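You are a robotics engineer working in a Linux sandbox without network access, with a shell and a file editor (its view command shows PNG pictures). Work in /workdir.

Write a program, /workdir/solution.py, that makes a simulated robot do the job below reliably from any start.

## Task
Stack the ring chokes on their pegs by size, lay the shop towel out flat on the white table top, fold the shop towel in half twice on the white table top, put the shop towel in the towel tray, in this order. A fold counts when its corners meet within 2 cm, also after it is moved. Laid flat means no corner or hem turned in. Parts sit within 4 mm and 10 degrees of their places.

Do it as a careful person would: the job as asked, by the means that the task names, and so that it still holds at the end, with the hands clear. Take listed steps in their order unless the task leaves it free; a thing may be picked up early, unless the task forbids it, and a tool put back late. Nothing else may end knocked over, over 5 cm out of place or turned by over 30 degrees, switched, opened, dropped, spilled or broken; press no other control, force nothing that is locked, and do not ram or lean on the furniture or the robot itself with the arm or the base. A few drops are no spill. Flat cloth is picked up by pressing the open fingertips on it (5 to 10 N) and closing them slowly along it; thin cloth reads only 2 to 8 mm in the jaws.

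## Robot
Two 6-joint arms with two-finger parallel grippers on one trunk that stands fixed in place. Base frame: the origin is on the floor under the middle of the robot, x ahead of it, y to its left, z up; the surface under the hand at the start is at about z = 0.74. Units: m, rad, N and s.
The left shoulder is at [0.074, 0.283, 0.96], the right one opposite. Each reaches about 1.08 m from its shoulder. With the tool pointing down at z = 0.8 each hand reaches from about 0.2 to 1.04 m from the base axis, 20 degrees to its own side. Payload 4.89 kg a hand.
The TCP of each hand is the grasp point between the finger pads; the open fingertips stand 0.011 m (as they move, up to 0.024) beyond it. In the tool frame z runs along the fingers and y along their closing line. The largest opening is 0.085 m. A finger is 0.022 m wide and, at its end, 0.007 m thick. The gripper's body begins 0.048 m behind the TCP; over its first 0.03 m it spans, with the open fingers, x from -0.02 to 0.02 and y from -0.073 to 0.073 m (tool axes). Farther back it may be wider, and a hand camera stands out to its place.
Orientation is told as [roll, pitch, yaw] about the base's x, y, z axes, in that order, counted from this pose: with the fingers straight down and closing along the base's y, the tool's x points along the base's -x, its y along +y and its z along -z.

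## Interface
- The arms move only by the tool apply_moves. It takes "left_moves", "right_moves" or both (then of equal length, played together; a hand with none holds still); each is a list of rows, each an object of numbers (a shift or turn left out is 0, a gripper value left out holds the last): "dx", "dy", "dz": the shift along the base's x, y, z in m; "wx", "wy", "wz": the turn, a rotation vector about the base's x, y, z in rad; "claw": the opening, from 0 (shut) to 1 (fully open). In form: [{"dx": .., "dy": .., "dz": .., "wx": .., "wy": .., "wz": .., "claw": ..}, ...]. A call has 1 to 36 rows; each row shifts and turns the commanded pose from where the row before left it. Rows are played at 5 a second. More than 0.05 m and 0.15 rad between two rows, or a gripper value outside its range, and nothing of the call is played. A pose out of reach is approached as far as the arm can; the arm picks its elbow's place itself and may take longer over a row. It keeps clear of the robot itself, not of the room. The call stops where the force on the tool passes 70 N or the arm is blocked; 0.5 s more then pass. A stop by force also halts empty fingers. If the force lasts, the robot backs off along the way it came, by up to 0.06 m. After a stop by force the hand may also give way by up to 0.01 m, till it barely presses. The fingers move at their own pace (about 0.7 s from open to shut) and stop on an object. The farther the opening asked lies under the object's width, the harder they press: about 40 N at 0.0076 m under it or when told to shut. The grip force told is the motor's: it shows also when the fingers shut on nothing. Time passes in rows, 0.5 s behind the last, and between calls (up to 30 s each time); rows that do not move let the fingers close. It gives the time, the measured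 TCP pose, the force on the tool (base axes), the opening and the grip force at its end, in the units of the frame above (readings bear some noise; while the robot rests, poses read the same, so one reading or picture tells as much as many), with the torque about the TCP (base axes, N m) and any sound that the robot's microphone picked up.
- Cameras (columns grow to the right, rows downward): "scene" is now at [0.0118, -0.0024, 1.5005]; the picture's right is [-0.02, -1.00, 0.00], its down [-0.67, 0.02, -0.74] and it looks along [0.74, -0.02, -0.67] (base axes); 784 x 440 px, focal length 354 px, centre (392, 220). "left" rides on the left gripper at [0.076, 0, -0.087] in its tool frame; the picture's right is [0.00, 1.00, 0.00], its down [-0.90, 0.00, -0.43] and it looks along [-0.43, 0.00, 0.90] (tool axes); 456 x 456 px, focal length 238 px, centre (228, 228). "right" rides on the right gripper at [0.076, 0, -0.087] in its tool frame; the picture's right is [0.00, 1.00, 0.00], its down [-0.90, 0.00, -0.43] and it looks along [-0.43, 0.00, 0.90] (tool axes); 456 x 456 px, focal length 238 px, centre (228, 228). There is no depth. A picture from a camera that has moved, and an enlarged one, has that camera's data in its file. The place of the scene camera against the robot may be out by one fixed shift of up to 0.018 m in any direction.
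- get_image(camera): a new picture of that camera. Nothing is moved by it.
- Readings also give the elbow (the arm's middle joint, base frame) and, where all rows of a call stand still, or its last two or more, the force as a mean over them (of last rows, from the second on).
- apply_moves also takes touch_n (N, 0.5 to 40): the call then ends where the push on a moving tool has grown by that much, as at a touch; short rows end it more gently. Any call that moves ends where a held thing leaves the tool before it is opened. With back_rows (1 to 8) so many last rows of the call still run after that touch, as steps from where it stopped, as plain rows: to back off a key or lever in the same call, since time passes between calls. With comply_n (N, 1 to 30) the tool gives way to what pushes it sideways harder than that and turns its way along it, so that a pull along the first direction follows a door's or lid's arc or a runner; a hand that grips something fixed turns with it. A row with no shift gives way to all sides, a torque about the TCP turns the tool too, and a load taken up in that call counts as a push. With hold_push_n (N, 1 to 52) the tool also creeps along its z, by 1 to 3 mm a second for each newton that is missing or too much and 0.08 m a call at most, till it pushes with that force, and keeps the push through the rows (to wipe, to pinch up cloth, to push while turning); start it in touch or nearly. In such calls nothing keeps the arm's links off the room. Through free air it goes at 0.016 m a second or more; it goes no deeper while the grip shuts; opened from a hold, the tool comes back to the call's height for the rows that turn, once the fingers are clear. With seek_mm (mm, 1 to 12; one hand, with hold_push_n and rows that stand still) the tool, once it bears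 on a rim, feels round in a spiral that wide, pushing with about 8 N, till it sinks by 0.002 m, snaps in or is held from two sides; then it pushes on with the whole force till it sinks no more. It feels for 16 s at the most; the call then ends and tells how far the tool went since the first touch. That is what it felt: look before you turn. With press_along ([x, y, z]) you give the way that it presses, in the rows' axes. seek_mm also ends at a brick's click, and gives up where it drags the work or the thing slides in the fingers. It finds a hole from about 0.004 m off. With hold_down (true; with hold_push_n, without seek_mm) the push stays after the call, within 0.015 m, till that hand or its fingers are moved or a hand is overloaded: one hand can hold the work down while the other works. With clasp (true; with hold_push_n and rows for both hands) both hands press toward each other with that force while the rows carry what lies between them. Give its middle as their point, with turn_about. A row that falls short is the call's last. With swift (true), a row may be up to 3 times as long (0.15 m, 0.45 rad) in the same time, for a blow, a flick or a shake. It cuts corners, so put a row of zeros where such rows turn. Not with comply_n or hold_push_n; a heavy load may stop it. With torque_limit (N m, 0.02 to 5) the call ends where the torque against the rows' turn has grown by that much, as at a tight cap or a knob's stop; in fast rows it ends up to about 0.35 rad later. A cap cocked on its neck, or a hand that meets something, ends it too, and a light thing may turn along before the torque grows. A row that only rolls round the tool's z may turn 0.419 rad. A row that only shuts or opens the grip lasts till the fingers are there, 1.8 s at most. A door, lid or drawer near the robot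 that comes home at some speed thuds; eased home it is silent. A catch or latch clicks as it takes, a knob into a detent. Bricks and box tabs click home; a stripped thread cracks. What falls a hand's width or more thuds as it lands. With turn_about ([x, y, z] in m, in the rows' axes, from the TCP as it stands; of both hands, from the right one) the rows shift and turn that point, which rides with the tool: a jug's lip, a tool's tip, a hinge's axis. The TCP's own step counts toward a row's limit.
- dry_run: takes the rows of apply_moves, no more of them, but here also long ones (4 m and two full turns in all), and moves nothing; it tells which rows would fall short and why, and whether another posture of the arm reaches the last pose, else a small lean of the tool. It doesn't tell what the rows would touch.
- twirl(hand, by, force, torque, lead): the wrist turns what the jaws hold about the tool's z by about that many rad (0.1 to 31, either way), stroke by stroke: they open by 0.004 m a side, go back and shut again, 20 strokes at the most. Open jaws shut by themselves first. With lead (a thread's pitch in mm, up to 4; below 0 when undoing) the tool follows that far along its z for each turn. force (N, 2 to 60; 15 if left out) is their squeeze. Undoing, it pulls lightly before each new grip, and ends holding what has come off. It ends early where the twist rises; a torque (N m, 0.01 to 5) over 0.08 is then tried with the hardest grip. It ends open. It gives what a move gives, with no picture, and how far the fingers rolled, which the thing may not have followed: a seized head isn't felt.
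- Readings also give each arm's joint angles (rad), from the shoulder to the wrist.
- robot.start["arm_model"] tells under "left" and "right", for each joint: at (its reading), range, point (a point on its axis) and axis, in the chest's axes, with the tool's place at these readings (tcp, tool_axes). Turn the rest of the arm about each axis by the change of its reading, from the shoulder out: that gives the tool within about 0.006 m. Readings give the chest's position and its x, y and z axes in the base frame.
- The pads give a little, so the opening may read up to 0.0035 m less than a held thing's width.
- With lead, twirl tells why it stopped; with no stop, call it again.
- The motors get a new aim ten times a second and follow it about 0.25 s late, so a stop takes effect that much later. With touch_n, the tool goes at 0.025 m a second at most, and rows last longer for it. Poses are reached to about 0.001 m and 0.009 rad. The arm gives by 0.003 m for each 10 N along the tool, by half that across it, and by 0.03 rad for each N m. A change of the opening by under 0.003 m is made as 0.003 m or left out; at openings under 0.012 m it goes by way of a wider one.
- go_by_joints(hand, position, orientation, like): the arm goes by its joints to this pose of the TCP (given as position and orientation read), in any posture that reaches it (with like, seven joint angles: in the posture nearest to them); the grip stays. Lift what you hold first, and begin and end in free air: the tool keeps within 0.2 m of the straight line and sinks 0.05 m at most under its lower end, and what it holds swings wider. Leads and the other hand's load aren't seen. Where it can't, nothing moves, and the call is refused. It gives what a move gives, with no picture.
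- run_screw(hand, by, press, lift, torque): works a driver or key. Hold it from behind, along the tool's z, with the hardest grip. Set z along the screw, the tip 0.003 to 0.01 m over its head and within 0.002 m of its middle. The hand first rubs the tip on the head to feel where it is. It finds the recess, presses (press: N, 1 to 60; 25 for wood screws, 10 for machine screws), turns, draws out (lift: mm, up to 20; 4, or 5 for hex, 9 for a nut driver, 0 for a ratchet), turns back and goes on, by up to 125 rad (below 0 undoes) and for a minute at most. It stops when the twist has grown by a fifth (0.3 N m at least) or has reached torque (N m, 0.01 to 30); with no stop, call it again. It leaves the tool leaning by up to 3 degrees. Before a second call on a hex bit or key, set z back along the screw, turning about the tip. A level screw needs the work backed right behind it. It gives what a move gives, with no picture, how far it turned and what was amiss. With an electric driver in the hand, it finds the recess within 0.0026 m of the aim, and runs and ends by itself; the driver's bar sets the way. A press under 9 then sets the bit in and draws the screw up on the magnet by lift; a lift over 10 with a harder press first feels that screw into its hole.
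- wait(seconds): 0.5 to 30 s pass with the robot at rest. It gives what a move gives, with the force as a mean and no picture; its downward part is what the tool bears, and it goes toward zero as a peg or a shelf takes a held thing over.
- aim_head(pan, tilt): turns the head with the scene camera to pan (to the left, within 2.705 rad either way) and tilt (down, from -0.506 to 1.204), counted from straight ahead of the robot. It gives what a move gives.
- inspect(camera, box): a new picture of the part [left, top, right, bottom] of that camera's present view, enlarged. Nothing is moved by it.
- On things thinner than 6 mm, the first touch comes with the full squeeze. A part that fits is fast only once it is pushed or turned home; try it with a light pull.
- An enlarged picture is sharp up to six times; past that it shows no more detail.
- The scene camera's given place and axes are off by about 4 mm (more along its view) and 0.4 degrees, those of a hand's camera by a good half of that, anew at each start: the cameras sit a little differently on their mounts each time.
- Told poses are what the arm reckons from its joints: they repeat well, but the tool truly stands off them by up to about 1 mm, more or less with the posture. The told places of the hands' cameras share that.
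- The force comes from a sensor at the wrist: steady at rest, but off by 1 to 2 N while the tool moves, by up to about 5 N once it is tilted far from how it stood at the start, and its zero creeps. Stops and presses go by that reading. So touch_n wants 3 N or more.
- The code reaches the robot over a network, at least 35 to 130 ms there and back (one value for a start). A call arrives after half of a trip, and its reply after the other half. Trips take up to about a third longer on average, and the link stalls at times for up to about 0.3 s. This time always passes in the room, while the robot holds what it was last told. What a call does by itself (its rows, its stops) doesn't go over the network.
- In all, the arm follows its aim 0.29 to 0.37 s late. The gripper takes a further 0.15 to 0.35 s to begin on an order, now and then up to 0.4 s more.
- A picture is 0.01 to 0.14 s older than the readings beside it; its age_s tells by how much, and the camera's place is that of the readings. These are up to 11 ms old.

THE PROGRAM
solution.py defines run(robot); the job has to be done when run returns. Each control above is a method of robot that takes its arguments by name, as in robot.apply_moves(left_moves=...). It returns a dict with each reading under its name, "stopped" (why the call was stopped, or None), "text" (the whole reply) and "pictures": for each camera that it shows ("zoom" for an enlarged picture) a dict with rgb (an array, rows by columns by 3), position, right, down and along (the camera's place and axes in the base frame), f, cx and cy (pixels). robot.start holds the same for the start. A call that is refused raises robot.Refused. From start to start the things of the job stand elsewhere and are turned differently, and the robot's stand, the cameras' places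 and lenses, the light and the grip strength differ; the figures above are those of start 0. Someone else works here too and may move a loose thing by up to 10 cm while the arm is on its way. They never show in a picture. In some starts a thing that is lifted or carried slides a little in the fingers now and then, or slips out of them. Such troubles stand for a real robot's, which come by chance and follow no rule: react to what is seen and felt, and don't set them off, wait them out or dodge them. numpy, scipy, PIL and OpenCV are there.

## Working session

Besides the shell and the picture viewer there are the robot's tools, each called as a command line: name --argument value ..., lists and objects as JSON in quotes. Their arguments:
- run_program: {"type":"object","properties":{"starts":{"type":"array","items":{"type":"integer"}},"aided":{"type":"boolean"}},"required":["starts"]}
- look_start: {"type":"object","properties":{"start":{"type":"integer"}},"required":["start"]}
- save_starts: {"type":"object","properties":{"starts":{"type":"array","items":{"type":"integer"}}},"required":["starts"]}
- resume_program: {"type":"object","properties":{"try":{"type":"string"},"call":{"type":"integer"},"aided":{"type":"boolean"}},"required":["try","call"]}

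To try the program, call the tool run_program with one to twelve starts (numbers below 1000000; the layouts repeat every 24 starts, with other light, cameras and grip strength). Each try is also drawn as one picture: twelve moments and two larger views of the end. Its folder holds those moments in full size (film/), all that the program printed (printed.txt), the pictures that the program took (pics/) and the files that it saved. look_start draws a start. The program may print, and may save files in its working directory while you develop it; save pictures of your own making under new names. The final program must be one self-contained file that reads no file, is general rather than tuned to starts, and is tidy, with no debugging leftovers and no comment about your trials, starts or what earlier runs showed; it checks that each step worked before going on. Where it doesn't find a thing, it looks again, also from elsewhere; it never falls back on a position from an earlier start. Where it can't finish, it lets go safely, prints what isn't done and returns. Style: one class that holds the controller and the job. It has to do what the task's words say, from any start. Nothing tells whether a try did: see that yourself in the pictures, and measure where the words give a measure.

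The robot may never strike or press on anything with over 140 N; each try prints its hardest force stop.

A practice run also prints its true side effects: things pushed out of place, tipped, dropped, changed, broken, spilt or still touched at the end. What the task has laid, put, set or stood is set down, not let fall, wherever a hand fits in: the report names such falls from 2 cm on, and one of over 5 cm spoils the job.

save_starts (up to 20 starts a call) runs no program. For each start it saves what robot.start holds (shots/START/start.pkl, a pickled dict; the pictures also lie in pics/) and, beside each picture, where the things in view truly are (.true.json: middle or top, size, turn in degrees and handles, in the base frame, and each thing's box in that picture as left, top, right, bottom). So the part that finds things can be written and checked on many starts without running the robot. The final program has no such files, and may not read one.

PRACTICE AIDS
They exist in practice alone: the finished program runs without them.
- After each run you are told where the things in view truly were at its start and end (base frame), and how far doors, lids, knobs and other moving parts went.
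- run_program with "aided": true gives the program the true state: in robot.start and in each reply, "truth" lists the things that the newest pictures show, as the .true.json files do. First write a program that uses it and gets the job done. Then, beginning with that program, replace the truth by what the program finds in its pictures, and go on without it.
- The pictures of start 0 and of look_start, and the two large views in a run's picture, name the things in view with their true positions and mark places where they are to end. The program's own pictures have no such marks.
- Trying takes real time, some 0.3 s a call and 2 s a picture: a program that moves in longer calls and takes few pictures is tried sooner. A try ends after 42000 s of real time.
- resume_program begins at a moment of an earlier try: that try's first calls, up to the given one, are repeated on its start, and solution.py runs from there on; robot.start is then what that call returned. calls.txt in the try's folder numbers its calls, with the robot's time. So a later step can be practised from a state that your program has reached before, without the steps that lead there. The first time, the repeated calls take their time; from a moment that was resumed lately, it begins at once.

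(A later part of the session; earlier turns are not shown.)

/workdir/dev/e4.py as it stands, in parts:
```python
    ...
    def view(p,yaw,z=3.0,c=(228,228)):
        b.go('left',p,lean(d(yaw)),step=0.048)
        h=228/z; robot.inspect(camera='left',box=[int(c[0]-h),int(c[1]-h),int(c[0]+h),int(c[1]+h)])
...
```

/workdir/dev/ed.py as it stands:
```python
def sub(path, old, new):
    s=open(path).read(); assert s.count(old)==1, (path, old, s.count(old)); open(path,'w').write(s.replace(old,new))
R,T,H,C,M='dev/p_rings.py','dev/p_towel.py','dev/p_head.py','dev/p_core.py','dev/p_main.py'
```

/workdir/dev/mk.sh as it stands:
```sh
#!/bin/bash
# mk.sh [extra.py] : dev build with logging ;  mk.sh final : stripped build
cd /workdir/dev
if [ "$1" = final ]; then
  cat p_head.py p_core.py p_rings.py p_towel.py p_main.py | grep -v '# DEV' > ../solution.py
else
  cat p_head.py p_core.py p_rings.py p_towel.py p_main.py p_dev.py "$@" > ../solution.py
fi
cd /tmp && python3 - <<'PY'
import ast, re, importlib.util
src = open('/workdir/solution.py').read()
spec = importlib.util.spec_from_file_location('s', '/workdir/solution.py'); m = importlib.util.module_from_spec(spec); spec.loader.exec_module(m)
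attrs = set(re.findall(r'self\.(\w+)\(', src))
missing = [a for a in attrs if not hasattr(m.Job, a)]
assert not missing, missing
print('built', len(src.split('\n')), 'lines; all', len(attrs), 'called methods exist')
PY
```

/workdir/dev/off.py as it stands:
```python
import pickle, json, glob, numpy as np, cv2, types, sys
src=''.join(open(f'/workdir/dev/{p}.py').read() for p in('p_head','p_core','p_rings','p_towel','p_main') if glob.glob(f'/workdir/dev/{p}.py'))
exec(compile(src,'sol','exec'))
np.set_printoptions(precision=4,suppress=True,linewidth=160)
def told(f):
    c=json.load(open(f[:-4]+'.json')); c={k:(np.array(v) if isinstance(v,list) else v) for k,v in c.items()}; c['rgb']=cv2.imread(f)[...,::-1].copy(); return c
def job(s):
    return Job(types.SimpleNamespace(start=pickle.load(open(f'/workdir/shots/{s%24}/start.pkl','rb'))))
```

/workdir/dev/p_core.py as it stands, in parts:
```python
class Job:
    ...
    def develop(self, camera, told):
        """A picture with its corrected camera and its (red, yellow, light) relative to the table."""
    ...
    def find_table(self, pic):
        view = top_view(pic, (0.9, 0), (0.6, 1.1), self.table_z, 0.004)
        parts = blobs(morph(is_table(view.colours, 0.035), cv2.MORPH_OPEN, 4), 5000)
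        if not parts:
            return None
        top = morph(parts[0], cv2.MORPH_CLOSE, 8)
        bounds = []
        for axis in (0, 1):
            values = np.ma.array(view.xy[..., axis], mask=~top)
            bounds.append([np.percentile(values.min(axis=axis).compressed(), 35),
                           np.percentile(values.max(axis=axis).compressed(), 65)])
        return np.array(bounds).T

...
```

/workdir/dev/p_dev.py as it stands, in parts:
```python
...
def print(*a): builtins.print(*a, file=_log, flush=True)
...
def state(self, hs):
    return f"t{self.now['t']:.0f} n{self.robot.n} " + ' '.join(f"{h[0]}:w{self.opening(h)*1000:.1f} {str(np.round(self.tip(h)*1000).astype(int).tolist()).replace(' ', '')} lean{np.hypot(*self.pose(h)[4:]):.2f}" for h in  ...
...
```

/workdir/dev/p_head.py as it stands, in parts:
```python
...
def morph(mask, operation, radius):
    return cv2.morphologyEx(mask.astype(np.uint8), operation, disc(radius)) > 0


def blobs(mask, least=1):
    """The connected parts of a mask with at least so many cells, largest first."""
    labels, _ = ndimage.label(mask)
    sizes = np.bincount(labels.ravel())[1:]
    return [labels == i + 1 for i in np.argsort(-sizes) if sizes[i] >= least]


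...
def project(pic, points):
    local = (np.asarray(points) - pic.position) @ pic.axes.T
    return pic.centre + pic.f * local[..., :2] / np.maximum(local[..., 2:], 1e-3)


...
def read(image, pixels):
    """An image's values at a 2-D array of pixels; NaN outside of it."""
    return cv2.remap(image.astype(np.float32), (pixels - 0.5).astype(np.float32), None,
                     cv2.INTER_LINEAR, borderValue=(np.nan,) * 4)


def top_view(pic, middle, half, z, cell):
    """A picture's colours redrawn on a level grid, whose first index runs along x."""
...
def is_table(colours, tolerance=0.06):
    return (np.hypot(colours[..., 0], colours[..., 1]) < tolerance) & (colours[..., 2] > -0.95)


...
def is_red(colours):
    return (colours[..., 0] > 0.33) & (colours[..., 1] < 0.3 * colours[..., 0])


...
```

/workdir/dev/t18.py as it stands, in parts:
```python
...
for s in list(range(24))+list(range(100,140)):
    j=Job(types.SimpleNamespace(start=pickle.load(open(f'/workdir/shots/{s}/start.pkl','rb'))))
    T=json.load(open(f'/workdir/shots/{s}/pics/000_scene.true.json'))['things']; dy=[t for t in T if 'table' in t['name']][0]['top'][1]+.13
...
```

```bash
cd /workdir/dev && cat > t19.py <<'EOF'
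from off import *
R=[]
for s in (7,16,108,122,127,135,133,3):
    j=Job(types.SimpleNamespace(start=pickle.load(open(f'/workdir/shots/{s}/start.pkl','rb'))))
    pic=j.develop('scene',j.scene); view=top_view(pic,(0.9,0),(0.6,1.1),.74,0.004)
    m=is_table(view.colours,0.035); o=morph(m,cv2.MORPH_OPEN,4)
    rgb=read(j.scene['rgb'],project(pic,np.dstack([view.xy,np.full(view.xy.shape[:2],.74)])))
    im=np.hstack([np.nan_to_num(rgb)[...,::-1],np.dstack([m*255,o*255,o*255])[:,:]])[::-1]
    im=np.hstack([im[:,:551][:,::-1],im[:,551:][:,::-1]])[40:260].astype(np.uint8).copy(); cv2.putText(im,str(s),(4,20),0,.7,(0,0,255),2); R.append(im)
im=np.hstack([np.vstack(R[:4]),np.vstack(R[4:])]); cv2.imwrite('v.png',cv2.resize(im,None,fx=.75,fy=.75,interpolation=cv2.INTER_AREA))
for f in sorted(glob.glob('/workdir/runs/02[4-7]_start*/state.pkl')):
    t=pickle.load(open(f,'rb'))['table']; print(f[14:25],np.round(t.ravel()*1000).astype(int).tolist(),end=' ')
EOF
python3 t19.py
```

```text
024_start34 [596, -768, 1184, 516] 024_start35 [600, -780, 1192, 516] 024_start36 [592, -780, 1188, 516] 024_start37 [596, -780, 1188, 516] 024_start38 [596, -776, 1192, 516] 024_start40 [596, -764, 1176, 512] 024_start42 [600, -780, 1196, 516] 024_start43 [596, -764, 1180, 508] 024_start44 [596, -776, 1184, 512] 024_start45 [596, -780, 1192, 516] 024_start46 [600, -784, 1192, 516] 024_start47 [596, -732, 1192, 568] 025_start34 [596, -768, 1184, 516] 025_start35 [600, -780, 1192, 516] 025_start36 [592, -780, 1188, 516] 025_start37 [596, -780, 1192, 516] 025_start38 [596, -776, 1192, 516] 025_start40 [596, -764, 1180, 512] 025_start42 [600, -784, 1196, 516] 025_start43 [596, -764, 1180, 508] 025_start44 [596, -772, 1184, 512] 025_start45 [600, -780, 1192, 516] 025_start46 [600, -784, 1192, 516] 025_start47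 [596, -732, 1192, 568] 026_start0/ [596, -776, 1184, 512] 026_start1/ [596, -776, 1188, 512] 026_start15 [596, -724, 1188, 564] 026_start17 [596, -728, 1184, 564] 026_start2/ [596, -780, 1188, 512] 026_start3/ [600, -776, 1184, 512] 026_start4/ [596, -772, 1180, 512] 026_start5/ [596, -776, 1184, 516] 026_start6/ [596, -776, 1180, 512] 026_start7/ [596, -776, 1188, 516] 026_start8/ [596, -776, 1184, 512] 026_start9/ [596, -776, 1184, 516] 027_start0/ [596, -776, 1184, 512] 027_start1/ [600, -772, 1188, 512] 027_start17 [596, -728, 1184, 564] 027_start34 [596, -772, 1184, 516] 027_start36 [596, -776, 1188, 516] 027_start37 [600, -780, 1192, 516] 027_start46 [596, -776, 1184, 516] 027_start9/ [596, -776, 1184, 516] 
```

View /workdir/dev/v.png

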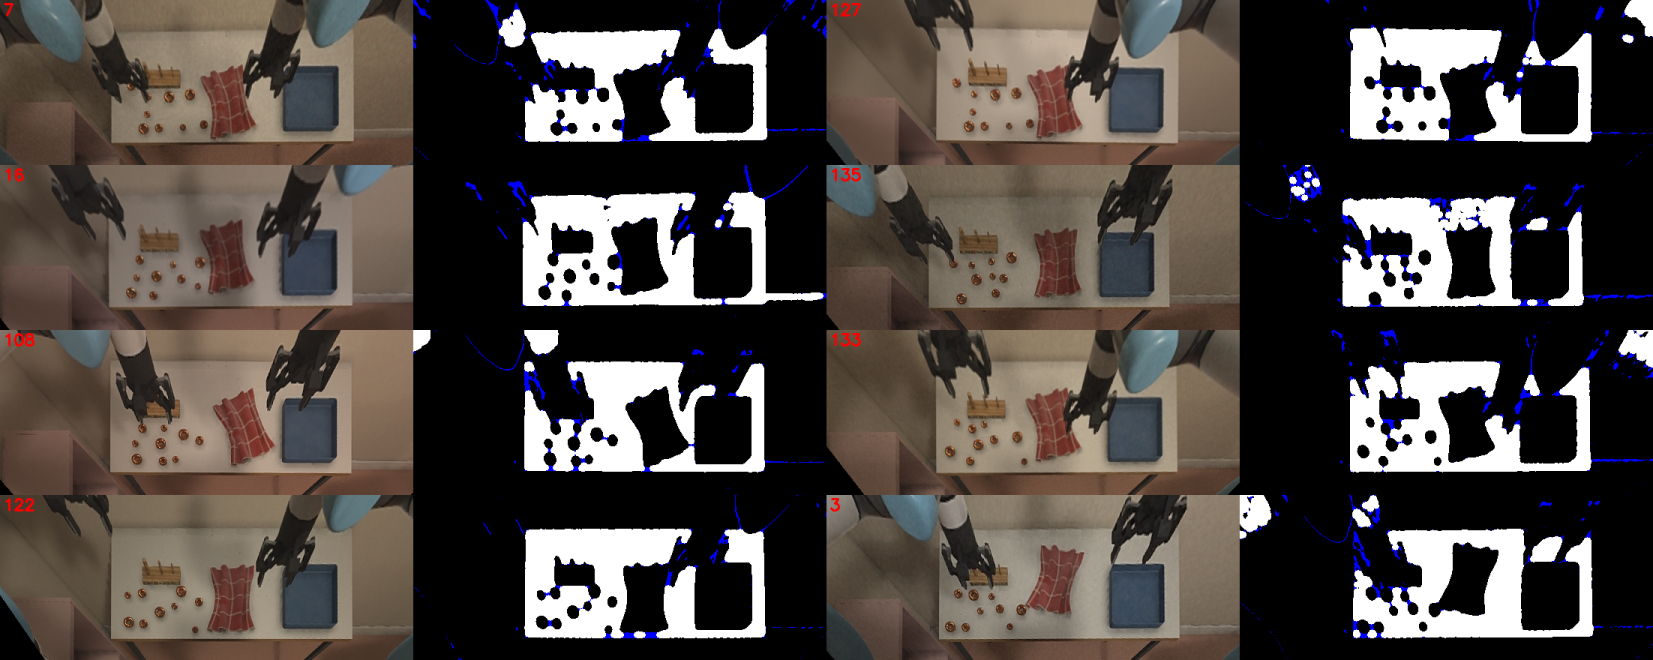

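```bash
cd /workdir && PYTHONPATH=dev python3 - <<'EOF'
from ed import *
sub(C,'''        parts = blobs(morph(is_table(view.colours, 0.035), cv2.MORPH_OPEN, 4), 5000)
''','''        towel = morph(is_red(view.colours), cv2.MORPH_DILATE, 3)
        parts = blobs(morph(is_table(view.colours, 0.035) | towel, cv2.MORPH_OPEN, 4), 5000)
''')
EOF
cd dev; cat > t20.py <<'EOF'
from off import *
A=[]
for s in list(range(24))+list(range(100,140)):
    j=Job(types.SimpleNamespace(start=pickle.load(open(f'/workdir/shots/{s}/start.pkl','rb'))))
    T=json.load(open(f'/workdir/shots/{s}/pics/000_scene.true.json'))['things']; dy=[t for t in T if 'table' in t['name']][0]['top'][1]+.13
    t=np.round((j.find_table(j.develop('scene',j.scene))-(0,dy)).ravel()*1000).astype(int)
    if np.abs(t-(590,-770,1175,508)).max()>35: print(s,t)
for f in sorted(glob.glob('/workdir/runs/02[4-7]_start*/state.pkl')):
    st=pickle.load(open(f,'rb')); j=job(0); j.mount=st['mount']; F=sorted(glob.glob(f[:-9]+'pics/*_scene.png'))
    j.scene=told(F[1] if len(F)>1 else F[0]); t=j.find_table(j.develop('scene',j.scene)); A.append(np.round((t-st['table']).ravel()*1000))
print(F,np.min(A,0),np.max(A,0))
EOF
python3 t20.py
```

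```text
16 [ 596 -392 1184  516]
135 [ 588 -398 1164  502]
['/workdir/runs/027_start9/pics/000_scene.png', '/workdir/runs/027_start9/pics/005_scene.png'] [ 0. -4.  0.  0.] [4. 0. 4. 4.]
```

```bash
cd /workdir && bash dev/mk.sh
```

```text
built 1449 lines; all 96 called methods exist
```

run_program --starts '[100,107,110,112,115,116,117,119,127,133,135,138]' --aided true

```text
start 100: the program ran to its end; ended at 730 s after 357 calls; force stops 0; side effects: none; picture: runs/030_start100/film.png
truly, at the start (base frame, m): large ring choke middle [0.645, 0.464, 0.749], turned -91.0 degrees; large ring choke middle [0.804, 0.404, 0.749], turned 80.0 degrees; large ring choke middle [0.718, 0.059, 0.749], turned -81.0 degrees; medium ring choke middle [0.73, 0.287, 0.748], turned -63.0 degrees; medium ring choke middle [0.845, 0.065, 0.748], turned -87.0 degrees; medium ring choke middle [1.008, 0.353, 0.748], turned 151.0 degrees; small ring choke middle [0.792, 0.152, 0.746], turned -79.0 degrees; small ring choke middle [0.828, 0.323, 0.746], turned 46.0 degrees; small ring choke middle [0.776, 0.222, 0.746], turned -97.0 degrees; shop towel middle [0.836, -0.093, 0.746], its own corners [[0.644, -0.02, 0.741], [0.707, -0.248, 0.741], [1.028, -0.18, 0.741], [0.975, 0.033, 0.741]], 46% lying open; white table top top [0.89, -0.13, 0.74], turned -90.0 degrees; towel tray top [0.795, -0.535, 0.744], turned -90.0 degrees
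truly, at the end (base frame, m): large ring choke middle [0.92, 0.31, 0.802], turned -91.0 degrees; large ring choke middle [0.919, 0.31, 0.767], turned 82.0 degrees; large ring choke middle [0.92, 0.31, 0.784], turned -81.0 degrees; medium ring choke middle [0.92, 0.239, 0.781], turned -62.0 degrees; medium ring choke middle [0.92, 0.239, 0.766], turned -88.0 degrees; medium ring choke middle [0.92, 0.239, 0.797], turned 71.0 degrees; small ring choke middle [0.919, 0.179, 0.777], turned -80.0 degrees; small ring choke middle [0.919, 0.179, 0.764], turned 91.0 degrees; small ring choke middle [0.919, 0.179, 0.789], turned -98.0 degrees; shop towel middle [0.798, -0.536, 0.749], its own corners [[0.706, -0.646, 0.746], [0.716, -0.645, 0.745], [0.708, -0.642, 0.749], [0.713, -0.639, 0.748]], 26% lying open; white table top top [0.89, -0.13, 0.74], turned -90.0 degrees; towel tray top [0.795, -0.536, 0.744], turned -90.0 degrees; towel tray middle [0.795, -0.536, 0.757], turned -90.0 degrees
The job is done.

start 107: the program ran to its end; ended at 703 s after 352 calls; force stops 0; side effects: none; picture: runs/030_start107/film.png
truly, at the start (base frame, m): large ring choke middle [0.645, 0.315, 0.749], turned 82.0 degrees; large ring choke middle [0.726, 0.244, 0.749], turned -90.0 degrees; large ring choke middle [0.881, 0.039, 0.749], turned -122.0 degrees; medium ring choke middle [0.639, 0.233, 0.748], turned -55.0 degrees; medium ring choke middle [0.814, 0.126, 0.748], turned -91.0 degrees; medium ring choke middle [0.967, 0.39, 0.748], turned -122.0 degrees; small ring choke middle [0.74, 0.101, 0.746], turned 152.0 degrees; small ring choke middle [0.783, 0.318, 0.746], turned -99.0 degrees; small ring choke middle [0.788, 0.252, 0.746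], turned -77.0 degrees; shop towel middle [0.862, -0.175, 0.746], its own corners [[0.673, -0.093, 0.741], [0.726, -0.323, 0.741], [1.05, -0.268, 0.741], [1.005, -0.057, 0.741]], 45% lying open; white table top top [0.89, -0.13, 0.74], turned -90.0 degrees; towel tray top [0.795, -0.535, 0.744], turned -90.0 degrees; towel tray middle [0.795, -0.535, 0.757], turned -90.0 degrees
truly, at the end (base frame, m): large ring choke middle [0.921, 0.309, 0.802], turned 83.0 degrees; large ring choke middle [0.921, 0.309, 0.784], turned -90.0 degrees; large ring choke middle [0.921, 0.309, 0.767], turned -126.0 degrees; medium ring choke middle [0.921, 0.24, 0.797], turned -55.0 degrees; medium ring choke middle [0.92, 0.239, 0.781], turned -90.0 degrees; medium ring choke middle [0.921, 0.239, 0.766], turned -126.0 degrees; small ring choke middle [0.921, 0.179, 0.789], turned 153.0 degrees; small ring choke middle [0.92, 0.179, 0.764], turned -97.0 degrees; small ring choke middle [0.921, 0.178, 0.777], turned -20.0 degrees; shop towel middle [0.801, -0.541, 0.748], its own corners [[0.709, -0.652, 0.746], [0.716, -0.646, 0.745], [0.708, -0.645, 0.75], [0.711, -0.641, 0.748]], 27% lying open; white table top top [0.89, -0.13, 0.74], turned -90.0 degrees; towel tray top [0.793, -0.539, 0.744], turned -90.0 degrees; towel tray middle [0.793, -0.539, 0.757], turned -90.0 degrees
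The job is done.

start 110: the program ran to its end; ended at 682 s after 352 calls; force stops 0; side effects: none; picture: runs/030_start110/film.png
truly, at the start (base frame, m): large ring choke middle [0.666, 0.373, 0.749], turned -99.0 degrees; large ring choke middle [0.71, 0.279, 0.749], turned -67.0 degrees; large ring choke middle [0.788, 0.141, 0.749], turned -58.0 degrees; medium ring choke middle [0.62, 0.29, 0.748], turned -2.0 degrees; medium ring choke middle [0.683, 0.197, 0.748], turned -163.0 degrees; medium ring choke middle [0.856, 0.444, 0.748], turned 131.0 degrees; small ring choke middle [0.707, 0.059, 0.746], turned -147.0 degrees; small ring choke middle [0.76, 0.406, 0.746], turned 157.0 degrees; small ring choke middle [0.821, 0.271, 0.746], turned -73.0 degrees; shop towel middle [0.842, -0.153, 0.746], its own corners [[0.636, -0.152, 0.741], [0.774, -0.342, 0.741], [1.052, -0.168, 0.741], [0.927, 0.012, 0.741]], 46% lying open; white table top top [0.89, -0.13, 0.74], turned -90.0 degrees; towel tray top [0.795, -0.535, 0.744], turned -90.0 degrees; towel tray middle [0.795, -0.535, 0.757], turned -90.0 degrees
truly, at the end (base frame, m): large ring choke middle [0.92, 0.309, 0.802], turned -98.0 degrees; large ring choke middle [0.921, 0.309, 0.784], turned -67.0 degrees; large ring choke middle [0.92, 0.309, 0.767], turned -56.0 degrees; medium ring choke middle [0.92, 0.239, 0.797], turned -3.0 degrees; medium ring choke middle [0.919, 0.239, 0.781], turned -161.0 degrees; medium ring choke middle [0.92, 0.239, 0.766], turned 127.0 degrees; small ring choke middle [0.92, 0.178, 0.789], turned -147.0 degrees; small ring choke middle [0.92, 0.179, 0.777], turned 163.0 degrees; small ring choke middle [0.92, 0.178, 0.764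], turned -84.0 degrees; shop towel middle [0.794, -0.537, 0.748], its own corners [[0.701, -0.649, 0.746], [0.711, -0.646, 0.745], [0.706, -0.643, 0.751], [0.707, -0.641, 0.75]], 26% lying open; white table top top [0.89, -0.13, 0.74], turned -90.0 degrees; towel tray top [0.793, -0.534, 0.744], turned -90.0 degrees; towel tray middle [0.793, -0.534, 0.757], turned -90.0 degrees
The job is done.

start 112: the program ran to its end; ended at 761 s after 361 calls; force stops 0; side effects: none; picture: runs/030_start112/film.png
truly, at the start (base frame, m): large ring choke middle [0.657, 0.394, 0.749], turned -148.0 degrees; large ring choke middle [0.743, 0.261, 0.749], turned 16.0 degrees; large ring choke middle [0.814, 0.03, 0.749], turned -120.0 degrees; medium ring choke middle [0.642, 0.278, 0.748], turned -96.0 degrees; medium ring choke middle [0.729, 0.13, 0.748], turned -109.0 degrees; medium ring choke middle [0.832, 0.35, 0.748], turned -53.0 degrees; small ring choke middle [0.692, 0.041, 0.746], turned 82.0 degrees; small ring choke middle [0.738, 0.367, 0.746], turned 13.0 degrees; small ring choke middle [0.806, 0.173, 0.746], turned -33.0 degrees; shop towel middle [0.844, -0.107, 0.746], its own corners [[0.65, -0.038, 0.741], [0.718, -0.265, 0.741], [1.038, -0.185, 0.741], [0.98, 0.021, 0.741]], 45% lying open; white table top top [0.89, -0.13, 0.74], turned -90.0 degrees; towel tray top [0.795, -0.535, 0.744], turned -90.0 degrees
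truly, at the end (base frame, m): large ring choke middle [0.919, 0.309, 0.802], turned -149.0 degrees; large ring choke middle [0.92, 0.309, 0.784], turned 17.0 degrees; large ring choke middle [0.92, 0.309, 0.767], turned -126.0 degrees; medium ring choke middle [0.919, 0.239, 0.797], turned -95.0 degrees; medium ring choke middle [0.92, 0.239, 0.781], turned -109.0 degrees; medium ring choke middle [0.919, 0.239, 0.766], turned -54.0 degrees; small ring choke middle [0.921, 0.179, 0.789], turned 88.0 degrees; small ring choke middle [0.92, 0.179, 0.777], turned 19.0 degrees; small ring choke middle [0.92, 0.178, 0.764], turned -33.0 degrees; shop towel middle [0.798, -0.54, 0.748], its own corners [[0.707, -0.659, 0.746], [0.718, -0.648, 0.745], [0.726, -0.654, 0.75], [0.727, -0.658, 0.749]], 26% lying open; white table top top [0.89, -0.13, 0.74], turned -90.0 degrees; towel tray top [0.796, -0.537, 0.744], turned -90.0 degrees; towel tray middle [0.796, -0.537, 0.757], turned -90.0 degrees
The job is done.

start 115: the program ran to its end; ended at 696 s after 349 calls; force stops 0; side effects: none; picture: runs/030_start115/film.png
truly, at the start (base frame, m): large ring choke middle [0.643, 0.408, 0.749], turned 143.0 degrees; large ring choke middle [0.727, 0.248, 0.749], turned -80.0 degrees; large ring choke middle [0.916, 0.09, 0.749], turned 24.0 degrees; medium ring choke middle [0.652, 0.248, 0.748], turned -95.0 degrees; medium ring choke middle [0.781, 0.105, 0.748], turned -111.0 degrees; medium ring choke middle [0.815, 0.391, 0.748], turned 139.0 degrees; small ring choke middle [0.665, 0.023, 0.746], turned -103.0 degrees; small ring choke middle [0.703, 0.33, 0.746], turned 133.0 degrees; small ring choke middle [0.807, 0.227,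 0.746], turned 139.0 degrees; shop towel middle [0.826, -0.113, 0.746], its own corners [[0.626, -0.067, 0.741], [0.718, -0.283, 0.741], [1.028, -0.172, 0.741], [0.947, 0.03, 0.741]], 45% lying open; white table top top [0.89, -0.13, 0.74], turned -90.0 degrees; towel tray top [0.795, -0.535, 0.744], turned -90.0 degrees; towel tray middle [0.795, -0.535, 0.757], turned -90.0 degrees
truly, at the end (base frame, m): large ring choke middle [0.92, 0.309, 0.802], turned 143.0 degrees; large ring choke middle [0.92, 0.31, 0.784], turned -54.0 degrees; large ring choke middle [0.92, 0.31, 0.767], turned 18.0 degrees; medium ring choke middle [0.921, 0.239, 0.797], turned -89.0 degrees; medium ring choke middle [0.921, 0.239, 0.781], turned -127.0 degrees; medium ring choke middle [0.921, 0.239, 0.766], turned 145.0 degrees; small ring choke middle [0.92, 0.18, 0.789], turned -103.0 degrees; small ring choke middle [0.92, 0.179, 0.777], turned 126.0 degrees; small ring choke middle [0.919, 0.179, 0.764], turned 136.0 degrees; shop towel middle [0.79, -0.543, 0.748], its own corners [[0.699, -0.655, 0.746], [0.709, -0.653, 0.745], [0.702, -0.651, 0.75], [0.704, -0.648, 0.749]], 28% lying open; white table top top [0.89, -0.13, 0.74], turned -90.0 degrees; towel tray top [0.793, -0.538, 0.744], turned -90.0 degrees; towel tray middle [0.793, -0.538, 0.757], turned -90.0 degrees
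The job is done.

start 116: the program ran to its end; ended at 695 s after 364 calls; force stops 0; side effects: none; picture: runs/030_start116/film.png
truly, at the start (base frame, m): large ring choke middle [0.715, 0.406, 0.749], turned -78.0 degrees; large ring choke middle [0.748, 0.195, 0.749], turned -94.0 degrees; large ring choke middle [0.857, 0.019, 0.749], turned -167.0 degrees; medium ring choke middle [0.664, 0.282, 0.748], turned -132.0 degrees; medium ring choke middle [0.76, 0.095, 0.748], turned 117.0 degrees; medium ring choke middle [0.823, 0.281, 0.748], turned -76.0 degrees; small ring choke middle [0.637, 0.116, 0.746], turned -120.0 degrees; small ring choke middle [0.808, 0.374, 0.746], turned -45.0 degrees; small ring choke middle [0.855, 0.105, 0.746], turned -167.0 degrees; shop towel middle [0.873, -0.108, 0.746], its own corners [[0.689, -0.019, 0.741], [0.731, -0.25, 0.741], [1.058, -0.207, 0.741], [1.021, 0.005, 0.741]], 45% lying open; white table top top [0.89, -0.13, 0.74], turned -90.0 degrees; towel tray top [0.795, -0.535, 0.744], turned -90.0 degrees; towel tray middle [0.795, -0.535, 0.757], turned -90.0 degrees
truly, at the end (base frame, m): large ring choke middle [0.92, 0.308, 0.802], turned -78.0 degrees; large ring choke middle [0.92, 0.31, 0.784], turned -90.0 degrees; large ring choke middle [0.92, 0.308, 0.767], turned -161.0 degrees; medium ring choke middle [0.92, 0.24, 0.797], turned -125.0 degrees; medium ring choke middle [0.92, 0.239, 0.781], turned 117.0 degrees; medium ring choke middle [0.92, 0.239, 0.766], turned -37.0 degrees; small ring choke middle [0.92, 0.179, 0.789], turned -127.0 degrees; small ring choke middle [0.92, 0.179, 0.777], turned -47.0 degrees; small ring choke middle [0.921, 0.179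, 0.764], turned -162.0 degrees; shop towel middle [0.794, -0.545, 0.748], its own corners [[0.706, -0.665, 0.745], [0.714, -0.65, 0.745], [0.713, -0.656, 0.75], [0.714, -0.66, 0.749]], 26% lying open; white table top top [0.89, -0.13, 0.74], turned -90.0 degrees; towel tray top [0.797, -0.544, 0.744], turned -90.0 degrees; towel tray middle [0.797, -0.544, 0.757], turned -90.0 degrees
The job is done.

start 117: the program ran to its end; ended at 686 s after 359 calls; force stops 0; side effects: none; picture: runs/030_start117/film.png
truly, at the start (base frame, m): large ring choke middle [0.655, 0.394, 0.749], turned -17.0 degrees; large ring choke middle [0.785, 0.306, 0.749], turned 104.0 degrees; large ring choke middle [0.858, 0.124, 0.749], turned -56.0 degrees; medium ring choke middle [0.654, 0.277, 0.748], turned 40.0 degrees; medium ring choke middle [0.747, 0.089, 0.748], turned -98.0 degrees; medium ring choke middle [0.927, 0.392, 0.748], turned -138.0 degrees; small ring choke middle [0.636, 0.125, 0.746], turned 151.0 degrees; small ring choke middle [0.738, 0.373, 0.746], turned 175.0 degrees; small ring choke middle [0.697, 0.199, 0.746], turned 131.0 degrees; shop towel middle [0.799, -0.091, 0.746], its own corners [[0.613, -0.003, 0.741], [0.662, -0.239, 0.741], [0.983, -0.192, 0.741], [0.946, 0.024, 0.741]], 46% lying open; white table top top [0.89, -0.13, 0.74], turned -90.0 degrees; towel tray top [0.795, -0.535, 0.744], turned -90.0 degrees
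truly, at the end (base frame, m): large ring choke middle [0.92, 0.309, 0.802], turned -18.0 degrees; large ring choke middle [0.92, 0.309, 0.784], turned 104.0 degrees; large ring choke middle [0.92, 0.31, 0.767], turned -49.0 degrees; medium ring choke middle [0.919, 0.239, 0.797], turned 40.0 degrees; medium ring choke middle [0.92, 0.239, 0.781], turned -98.0 degrees; medium ring choke middle [0.92, 0.239, 0.766], turned -160.0 degrees; small ring choke middle [0.919, 0.179, 0.789], turned 153.0 degrees; small ring choke middle [0.921, 0.179, 0.764], turned 174.0 degrees; small ring choke middle [0.92, 0.179, 0.777], turned 127.0 degrees; shop towel middle [0.799, -0.537, 0.748], its own corners [[0.704, -0.649, 0.746], [0.715, -0.643, 0.745], [0.709, -0.642, 0.751], [0.71, -0.644, 0.749]], 27% lying open; white table top top [0.89, -0.13, 0.74], turned -90.0 degrees; towel tray top [0.795, -0.536, 0.744], turned -90.0 degrees; towel tray middle [0.795, -0.536, 0.757], turned -90.0 degrees
The job is done.

start 119: the program ran to its end; ended at 700 s after 353 calls; force stops 0; side effects: none; picture: runs/030_start119/film.png
truly, at the start (base frame, m): large ring choke middle [0.703, 0.489, 0.749], turned -166.0 degrees; large ring choke middle [0.723, 0.301, 0.749], turned -103.0 degrees; large ring choke middle [0.897, 0.106, 0.749], turned -62.0 degrees; medium ring choke middle [0.647, 0.312, 0.748], turned 90.0 degrees; medium ring choke middle [0.781, 0.112, 0.748], turned -71.0 degrees; medium ring choke middle [0.863, 0.433, 0.748], turned -146.0 degrees; small ring choke middle [0.703, 0.138, 0.746], turned 145.0 degrees; small ring choke middle [0.789, 0.416, 0.746], turned -131.0 degrees; small ring choke middle [0.798, 0.318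, 0.746], turned 24.0 degrees; shop towel middle [0.806, -0.041, 0.747], its own corners [[0.603, -0.006, 0.741], [0.714, -0.22, 0.741], [1.012, -0.089, 0.742], [0.928, 0.098, 0.758]], 46% lying open; white table top top [0.89, -0.08, 0.74], turned -90.0 degrees; towel tray top [0.795, -0.485, 0.744], turned -90.0 degrees; towel tray middle [0.795, -0.485, 0.757], turned -90.0 degrees
truly, at the end (base frame, m): large ring choke middle [0.921, 0.359, 0.784], turned -165.0 degrees; large ring choke middle [0.921, 0.359, 0.767], turned -124.0 degrees; large ring choke middle [0.92, 0.358, 0.802], turned -61.0 degrees; medium ring choke middle [0.921, 0.289, 0.797], turned 90.0 degrees; medium ring choke middle [0.921, 0.289, 0.781], turned -72.0 degrees; medium ring choke middle [0.92, 0.288, 0.766], turned -146.0 degrees; small ring choke middle [0.919, 0.229, 0.789], turned 145.0 degrees; small ring choke middle [0.92, 0.229, 0.777], turned -130.0 degrees; small ring choke middle [0.921, 0.229, 0.764], turned 23.0 degrees; shop towel middle [0.797, -0.488, 0.748], its own corners [[0.708, -0.604, 0.745], [0.719, -0.6, 0.745], [0.713, -0.596, 0.749], [0.714, -0.596, 0.748]], 26% lying open; white table top top [0.89, -0.08, 0.74], turned -90.0 degrees; towel tray top [0.796, -0.487, 0.744], turned -90.0 degrees; towel tray middle [0.796, -0.487, 0.757], turned -90.0 degrees
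The job is done.

start 127: the program ran to its end; ended at 674 s after 347 calls; force stops 0; side effects: none; picture: runs/030_start127/film.png
truly, at the start (base frame, m): large ring choke middle [0.656, 0.341, 0.749], turned -97.0 degrees; large ring choke middle [0.825, 0.204, 0.749], turned -165.0 degrees; large ring choke middle [0.836, 0.093, 0.749], turned 21.0 degrees; medium ring choke middle [0.66, 0.259, 0.748], turned 176.0 degrees; medium ring choke middle [0.677, 0.019, 0.748], turned -119.0 degrees; medium ring choke middle [0.886, 0.408, 0.748], turned -111.0 degrees; small ring choke middle [0.665, 0.131, 0.746], turned -150.0 degrees; small ring choke middle [0.736, 0.322, 0.746], turned -117.0 degrees; small ring choke middle [0.829, 0.316, 0.746], turned 40.0 degrees; shop towel middle [0.796, -0.106, 0.746], its own corners [[0.601, -0.043, 0.741], [0.675, -0.267, 0.741], [0.992, -0.183, 0.741], [0.928, 0.026, 0.741]], 46% lying open; white table top top [0.89, -0.13, 0.74], turned -90.0 degrees; towel tray top [0.795, -0.535, 0.744], turned -90.0 degrees
truly, at the end (base frame, m): large ring choke middle [0.92, 0.308, 0.802], turned -97.0 degrees; large ring choke middle [0.92, 0.309, 0.784], turned -106.0 degrees; large ring choke middle [0.921, 0.309, 0.767], turned 19.0 degrees; medium ring choke middle [0.92, 0.239, 0.797], turned 176.0 degrees; medium ring choke middle [0.919, 0.239, 0.781], turned -120.0 degrees; medium ring choke middle [0.92, 0.239, 0.766], turned -101.0 degrees; small ring choke middle [0.919, 0.178, 0.789], turned -151.0 degrees; small ring choke middle [0.921, 0.179, 0.777], turned -118.0 degrees; small ring choke middle [0.92, 0.179, 0.764], turned 89.0 degrees; shop towel middle [0.794, -0.543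, 0.748], its own corners [[0.701, -0.657, 0.746], [0.711, -0.652, 0.745], [0.704, -0.646, 0.75], [0.706, -0.648, 0.749]], 27% lying open; white table top top [0.89, -0.13, 0.74], turned -90.0 degrees; towel tray top [0.794, -0.539, 0.744], turned -90.0 degrees; towel tray middle [0.794, -0.539, 0.757], turned -90.0 degrees
The job is done.

start 133: the program ran to its end; ended at 649 s after 342 calls; force stops 0; side effects: none; picture: runs/030_start133/film.png
truly, at the start (base frame, m): large ring choke middle [0.696, 0.44, 0.749], turned -43.0 degrees; large ring choke middle [0.732, 0.289, 0.749], turned 160.0 degrees; large ring choke middle [0.773, 0.081, 0.749], turned -112.0 degrees; medium ring choke middle [0.646, 0.333, 0.748], turned 157.0 degrees; medium ring choke middle [0.76, 0.206, 0.748], turned -176.0 degrees; medium ring choke middle [0.818, 0.321, 0.748], turned -87.0 degrees; small ring choke middle [0.644, 0.045, 0.746], turned -60.0 degrees; small ring choke middle [0.854, 0.404, 0.746], turned 29.0 degrees; small ring choke middle [0.842, 0.258, 0.746], turned -79.0 degrees; shop towel middle [0.838, -0.106, 0.746], its own corners [[0.643, -0.043, 0.741], [0.716, -0.266, 0.741], [1.034, -0.183, 0.741], [0.97, 0.025, 0.741]], 46% lying open; white table top top [0.89, -0.13, 0.74], turned -90.0 degrees; towel tray top [0.795, -0.535, 0.744], turned -90.0 degrees
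truly, at the end (base frame, m): large ring choke middle [0.92, 0.309, 0.802], turned -43.0 degrees; large ring choke middle [0.92, 0.309, 0.784], turned 162.0 degrees; large ring choke middle [0.921, 0.309, 0.767], turned -112.0 degrees; medium ring choke middle [0.92, 0.239, 0.797], turned 163.0 degrees; medium ring choke middle [0.921, 0.239, 0.781], turned -176.0 degrees; medium ring choke middle [0.921, 0.239, 0.766], turned -91.0 degrees; small ring choke middle [0.92, 0.178, 0.789], turned -59.0 degrees; small ring choke middle [0.919, 0.179, 0.764], turned 28.0 degrees; small ring choke middle [0.921, 0.179, 0.777], turned 1.0 degrees; shop towel middle [0.8, -0.538, 0.749], its own corners [[0.708, -0.65, 0.746], [0.717, -0.647, 0.745], [0.707, -0.643, 0.75], [0.711, -0.639, 0.748]], 27% lying open; white table top top [0.89, -0.13, 0.74], turned -90.0 degrees; towel tray top [0.798, -0.538, 0.744], turned -90.0 degrees; towel tray middle [0.798, -0.538, 0.757], turned -90.0 degrees
The job is done.

start 135: the program ran to its end; ended at 695 s after 345 calls; force stops 0; side effects: none; picture: runs/030_start135/film.png
truly, at the start (base frame, m): large ring choke middle [0.63, 0.386, 0.749], turned 142.0 degrees; large ring choke middle [0.733, 0.307, 0.749], turned -81.0 degrees; large ring choke middle [0.849, 0.12, 0.749], turned 40.0 degrees; medium ring choke middle [0.659, 0.205, 0.748], turned -84.0 degrees; medium ring choke middle [0.739, 0.163, 0.748], turned -3.0 degrees; medium ring choke middle [0.821, 0.431, 0.748], turned 166.0 degrees; small ring choke middle [0.752, 0.222, 0.746], turned -163.0 degrees; small ring choke middle [0.812, 0.333, 0.746], turned 66.0 degrees; small ring choke middle [0.83, 0.228, 0.746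], turned -131.0 degrees; shop towel middle [0.82, -0.121, 0.746], its own corners [[0.638, -0.027, 0.741], [0.675, -0.26, 0.741], [1.002, -0.222, 0.741], [0.972, -0.012, 0.741]], 45% lying open; white table top top [0.89, -0.08, 0.74], turned -90.0 degrees; towel tray top [0.795, -0.485, 0.744], turned -90.0 degrees
truly, at the end (base frame, m): large ring choke middle [0.921, 0.359, 0.802], turned 142.0 degrees; large ring choke middle [0.92, 0.359, 0.784], turned -82.0 degrees; large ring choke middle [0.92, 0.359, 0.767], turned 40.0 degrees; medium ring choke middle [0.919, 0.289, 0.797], turned -90.0 degrees; medium ring choke middle [0.92, 0.29, 0.781], turned -3.0 degrees; medium ring choke middle [0.919, 0.289, 0.766], turned 166.0 degrees; small ring choke middle [0.919, 0.229, 0.789], turned -162.0 degrees; small ring choke middle [0.919, 0.229, 0.777], turned 55.0 degrees; small ring choke middle [0.92, 0.229, 0.764], turned -70.0 degrees; shop towel middle [0.797, -0.488, 0.748], its own corners [[0.708, -0.604, 0.745], [0.717, -0.6, 0.745], [0.714, -0.599, 0.751], [0.717, -0.596, 0.75]], 26% lying open; white table top top [0.89, -0.08, 0.74], turned -90.0 degrees; towel tray top [0.795, -0.487, 0.744], turned -90.0 degrees; towel tray middle [0.795, -0.487, 0.757], turned -90.0 degrees
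The job is done.

start 138: the program ran to its end; ended at 697 s after 353 calls; force stops 0; side effects: none; picture: runs/030_start138/film.png
truly, at the start (base frame, m): large ring choke middle [0.746, 0.45, 0.749], turned -136.0 degrees; large ring choke middle [0.657, 0.201, 0.749], turned 10.0 degrees; large ring choke middle [0.842, 0.153, 0.749], turned 131.0 degrees; medium ring choke middle [0.642, 0.297, 0.748], turned -137.0 degrees; medium ring choke middle [0.824, 0.065, 0.748], turned 116.0 degrees; medium ring choke middle [0.733, 0.228, 0.748], turned -178.0 degrees; small ring choke middle [0.651, 0.132, 0.746], turned -169.0 degrees; small ring choke middle [0.721, 0.297, 0.746], turned -65.0 degrees; small ring choke middle [0.83, 0.306, 0.746], turned -179.0 degrees; shop towel middle [0.862, -0.11, 0.746], its own corners [[0.669, -0.04, 0.741], [0.735, -0.266, 0.741], [1.055, -0.192, 0.741], [0.998, 0.017, 0.741]], 46% lying open; white table top top [0.89, -0.13, 0.74], turned -90.0 degrees; towel tray top [0.795, -0.535, 0.744], turned -90.0 degrees
truly, at the end (base frame, m): large ring choke middle [0.919, 0.31, 0.784], turned -135.0 degrees; large ring choke middle [0.92, 0.31, 0.802], turned 10.0 degrees; large ring choke middle [0.92, 0.31, 0.767], turned -161.0 degrees; medium ring choke middle [0.92, 0.239, 0.797], turned -136.0 degrees; medium ring choke middle [0.919, 0.239, 0.766], turned 116.0 degrees; medium ring choke middle [0.92, 0.239, 0.781], turned -178.0 degrees; small ring choke middle [0.92, 0.178, 0.789], turned -161.0 degrees; small ring choke middle [0.919, 0.178, 0.777], turned -62.0 degrees; small ring choke middle [0.92, 0.178, 0.764], turned -125.0 degrees; shop towel middle [0.795, -0.537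, 0.748], its own corners [[0.706, -0.654, 0.746], [0.719, -0.65, 0.745], [0.709, -0.644, 0.75], [0.712, -0.646, 0.749]], 26% lying open; white table top top [0.89, -0.13, 0.74], turned -90.0 degrees; towel tray top [0.798, -0.536, 0.744], turned -90.0 degrees; towel tray middle [0.798, -0.536, 0.757], turned -90.0 degrees
The job is done.
```

```bash
cd /workdir; python3 dev/st.py 030; python3 dev/f1.py 030; python3 dev/f2.py 030; for n in 100 107 110 112 115 116 117 119 127 133 135 138; do echo "$n $(sed -n '/^FOLDED/,$p' runs/030_start$n/log.txt | grep -E "take" | cut -c1-90 | tr '\n' ' ')"; done
```

```text
100 passes2 F1 10(3,-9) 12(-7,-10) | T 10 12 | F2 11 [[9,3,1],[0,0,0],[10,0,4],[6,-5,3]] | f11 e11 e12 t15 h13 i15 f11 END 10 db1
107 passes2 F1 11(8,-7) 9(-6,-7) | T 11 10 | F2 12 [[6,9,2],[0,0,0],[9,3,5],[7,-3,4]] | f12 e12 e12 t14 h14 i14 f11 END 11 db0
110 passes2 F1 10(4,-9) 8(-2,-8) | T 9 8 | F2 11 [[9,5,1],[0,0,0],[9,-1,6],[7,-4,4]] | f11 e10 e12 t14 h13 i12 f11 END 11 db1
112 passes2 F1 16(13,-9) 13(6,-12) | T 17 12 | F2 16 [[9,13,1],[0,0,0],[-4,7,5],[-7,11,4]] | f16 e16 e17 t17 h17 i18 f20 END 20 db1
115 passes2 F1 10(4,-9) 10(-2,-10) | T 10 10 | F2 11 [[9,4,1],[0,0,0],[10,0,5],[8,-4,3]] | f11 e11 e12 t15 h13 i15 f11 END 10 db1
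116 passes2 F1 18(17,-7) 9(5,-8) | T 19 9 | F2 18 [[7,17,0],[0,0,0],[4,7,6],[3,11,4]] | f18 e18 e18 t18 h20 i19 f17 END 17 db1
117 passes2 F1 12(9,-8) 9(3,-8) | T 13 8 | F2 13 [[9,10,1],[0,0,0],[8,3,5],[7,5,4]] | f13 e13 e12 t14 h13 i13 f13 END 13 db0
119 passes2 F1 12(7,-10) 10(1,-10) | T 11 9 | F2 12 [[10,7,1],[0,0,0],[8,-1,5],[6,-1,3]] | f12 e12 e11 t14 h13 i13 f12 END 12 db0
127 passes2 F1 12(8,-9) 10(3,-9) | T 12 9 | F2 13 [[9,9,1],[0,0,0],[8,-2,5],[7,-2,4]] | f13 e13 e13 t15 h14 i14 f12 END 12 db0
133 passes2 F1 10(6,-8) 10(-6,-8) | T 9 10 | F2 12 [[8,6,1],[0,0,0],[11,0,5],[8,-6,3]] | f12 e12 e13 t18 h16 i17 f12 END 12 db0
135 passes2 F1 10(5,-9) 10(-3,-9) | T 10 10 | F2 11 [[8,6,1],[0,0,0],[4,1,6],[2,-3,4]] | f11 e12 e13 t12 h11 i10 f14 END 13 db0
138 passes2 F1 13(6,-11) 13(4,-12) | T 13 12 | F2 14 [[11,6,1],[0,0,0],[13,-4,5],[10,-3,4]] | f14 e15 e14 t19 h18 i19 f14 END 14 db1
100 | L farerr  0 hemerr  0 len 461 tip588 far-end 32 bite 19, 18 lean0.33 K  7 creep 0 res  -7 z2 | R farerr  2 hemerr-10 len 458 tip588 far-end 20 bite 16, 15 lean0.21 K  9 creep 1 res   3 z2
107 | L farerr  1 hemerr  4 len 460 tip588 far-end 30 bite 19, 18 lean0.36 K  6 creep 0 res  -6 z2 | R farerr  3 hemerr -5 len 459 tip588 far-end 16 bite 19, 18 lean0.22 K  6 creep 0 res   8 z1
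110 | L farerr -1 hemerr  1 len 460 tip588 far-end 34 bite 20, 19 lean0.33 K 15 creep 2 res  -2 z2 | R farerr  0 hemerr -7 len 459 tip589 far-end 23 bite 17, 16 lean0.21 K 11 creep 0 res   4 z1
112 | L farerr -2 hemerr -1 len 461 tip588 far-end 36 bite 21, 22 lean0.30 K 17 creep-3 res   6 z1 | R farerr  2 hemerr -7 len 458 tip588 far-end 22 bite 19, 20 lean0.20 K 14 creep-1 res  13 z1
115 | L farerr  1 hemerr  1 len 460 tip589 far-end 34 bite 21, 21 lean0.30 K 13 creep 2 res  -2 z2 | R farerr  2 hemerr -8 len 459 tip589 far-end 22 bite 17, 16 lean0.21 K 10 creep 0 res   4 z1
116 | L farerr  1 hemerr  0 len 460 tip588 far-end 32 bite 19, 19 lean0.32 K 17 creep-1 res   5 z1 | R farerr  5 hemerr -7 len 458 tip588 far-end 20 bite 20, 19 lean0.20 K 17 creep-1 res  17 z0
117 | L farerr  2 hemerr  3 len 461 tip588 far-end 31 bite 20, 20 lean0.33 K 14 creep 0 res   3 z1 | R farerr  6 hemerr -5 len 459 tip588 far-end 19 bite 18, 17 lean0.20 K 11 creep 0 res   9 z1
119 | L farerr  0 hemerr  4 len 460 tip588 far-end 33 bite 20, 21 lean0.24 K 13 creep 0 res   1 z2 | R farerr  2 hemerr -8 len 458 tip589 far-end 19 bite 17, 16 lean0.26 K 10 creep 0 res   7 z1
127 | L farerr -2 hemerr -1 len 460 tip589 far-end 36 bite 21, 21 lean0.33 K 17 creep-1 res   3 z2 | R farerr -1 hemerr -9 len 459 tip587 far-end 22 bite 17, 18 lean0.21 K 11 creep-1 res   8 z1
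133 | L farerr -1 hemerr  2 len 461 tip587 far-end 34 bite 20, 19 lean0.33 K  8 creep-1 res  -6 z2 | R farerr  0 hemerr -6 len 460 tip587 far-end 21 bite 17, 19 lean0.20 K  7 creep-1 res   6 z1
135 | L farerr -1 hemerr  1 len 460 tip588 far-end 36 bite 19, 21 lean0.24 K 12 creep 0 res  -3 z2 | R farerr  2 hemerr -9 len 458 tip589 far-end 22 bite 16, 16 lean0.27 K 11 creep 0 res   5 z1
138 | L farerr -2 hemerr -1 len 460 tip589 far-end 34 bite 22, 22 lean0.29 K 15 creep-1 res   4 z1 | R farerr -1 hemerr -9 len 459 tip589 far-end 22 bite 16, 16 lean0.21 K 12 creep 0 res   6 z1
100 farerr -3 hemerr -5 far-end 36 bite [24 15] K [11 16] creep [-2 -2] moved-still [ 3.5 -4. ] sides [-1. 14. -2. -3.]
107 farerr -2 hemerr -2 far-end 34 bite [24 16] K [ 9 15] creep [-3 -4] moved-still [ 5.  -4.5] sides [-0. 30. -2. -2.]
110 farerr -3 hemerr -3 far-end 35 bite [21 15] K [12 16] creep [-2 -2] moved-still [ 3.5 -5. ] sides [-3. 27. -1. -2.]
112 farerr -4 hemerr-10 far-end 48 bite [24 15] K [ 9 15] creep [-1 -2] moved-still [-10.    2.5] sides [-1. 20. -0. -0.]
115 farerr -3 hemerr -4 far-end 35 bite [23 15] K [10 16] creep [-3 -3] moved-still [ 4.5 -4. ] sides [-0. 25. -1. -1.]
116 farerr -5 hemerr -7 far-end 36 bite [22 16] K [ 9 14] creep [-3 -2] moved-still [0.  0.5] sides [-3. 26.  6. -7.]
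117 farerr -1 hemerr -3 far-end 33 bite [22 16] K [ 9 14] creep [-2 -1] moved-still [ 3. -1.] sides [-3. 32.  6. -5.]
119 farerr -4 hemerr -3 far-end 38 bite [24 16] K [10 16] creep [-2 -2] moved-still [ 2.  -4.5] sides [-1. 30.  6. -7.]
127 farerr -4 hemerr -6 far-end 35 bite [22 15] K [10 16] creep [-3 -2] moved-still [ 3.  -6.5] sides [ -0.  27.   9. -10.]
133 farerr -3 hemerr -3 far-end 34 bite [24 15] K [10 16] creep [-3 -3] moved-still [ 5.5 -6. ] sides [-2. 17. -2. -2.]
135 farerr -4 hemerr -6 far-end 39 bite [22 16] K [10 14] creep [-3 -3] moved-still [-1. -4.] sides [-2. 22.  0. -4.]
138 farerr -5 hemerr -5 far-end 36 bite [23 14] K [12 18] creep [-3 -3] moved-still [ 6.  -6.5] sides [-2. 28.  9. -7.]
100   take t686 n335 l:w3.9 [588,170,748] lean0.94 r:w4.4 [587,-16,749] lean0.96 open 0.26 max 
107   take t660 n330 l:w4.0 [588,172,747] lean0.95 r:w4.0 [588,-16,749] lean0.96 open 0.26 max 
110   take t640 n330 l:w4.4 [588,176,747] lean0.96 r:w4.4 [589,-12,749] lean0.96 open 0.26 max 
112   take t717 n339 l:w4.0 [588,170,748] lean0.95 r:w4.4 [589,-17,748] lean0.96 open 0.26 max 
115   take t654 n327 l:w4.0 [587,171,747] lean0.96 r:w4.8 [589,-19,748] lean0.96 open 0.26 max 
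116   take t652 n342 l:w4.0 [588,171,749] lean0.96 r:w4.0 [587,-23,749] lean0.95 open 0.26 max 
117   take t644 n337 l:w3.9 [588,176,748] lean0.95 r:w4.4 [588,-13,748] lean0.96 open 0.26 max 
119   take t658 n331 l:w3.6 [589,174,748] lean0.95 r:w3.9 [589,-15,749] lean0.96 open 0.27 max 
127   take t631 n325 l:w4.3 [588,177,748] lean0.96 r:w4.3 [589,-17,749] lean0.96 open 0.26 max 
133   take t607 n320 l:w3.8 [588,169,747] lean0.96 r:w3.8 [588,-19,748] lean0.96 open 0.26 max 
135   take t652 n323 l:w4.4 [589,172,747] lean0.96 r:w4.7 [588,-14,749] lean0.96 open 0.26 max 
138   take t654 n331 l:w4.0 [588,177,748] lean0.96 r:w4.8 [588,-12,748] lean0.96 open 0.26 max 
```

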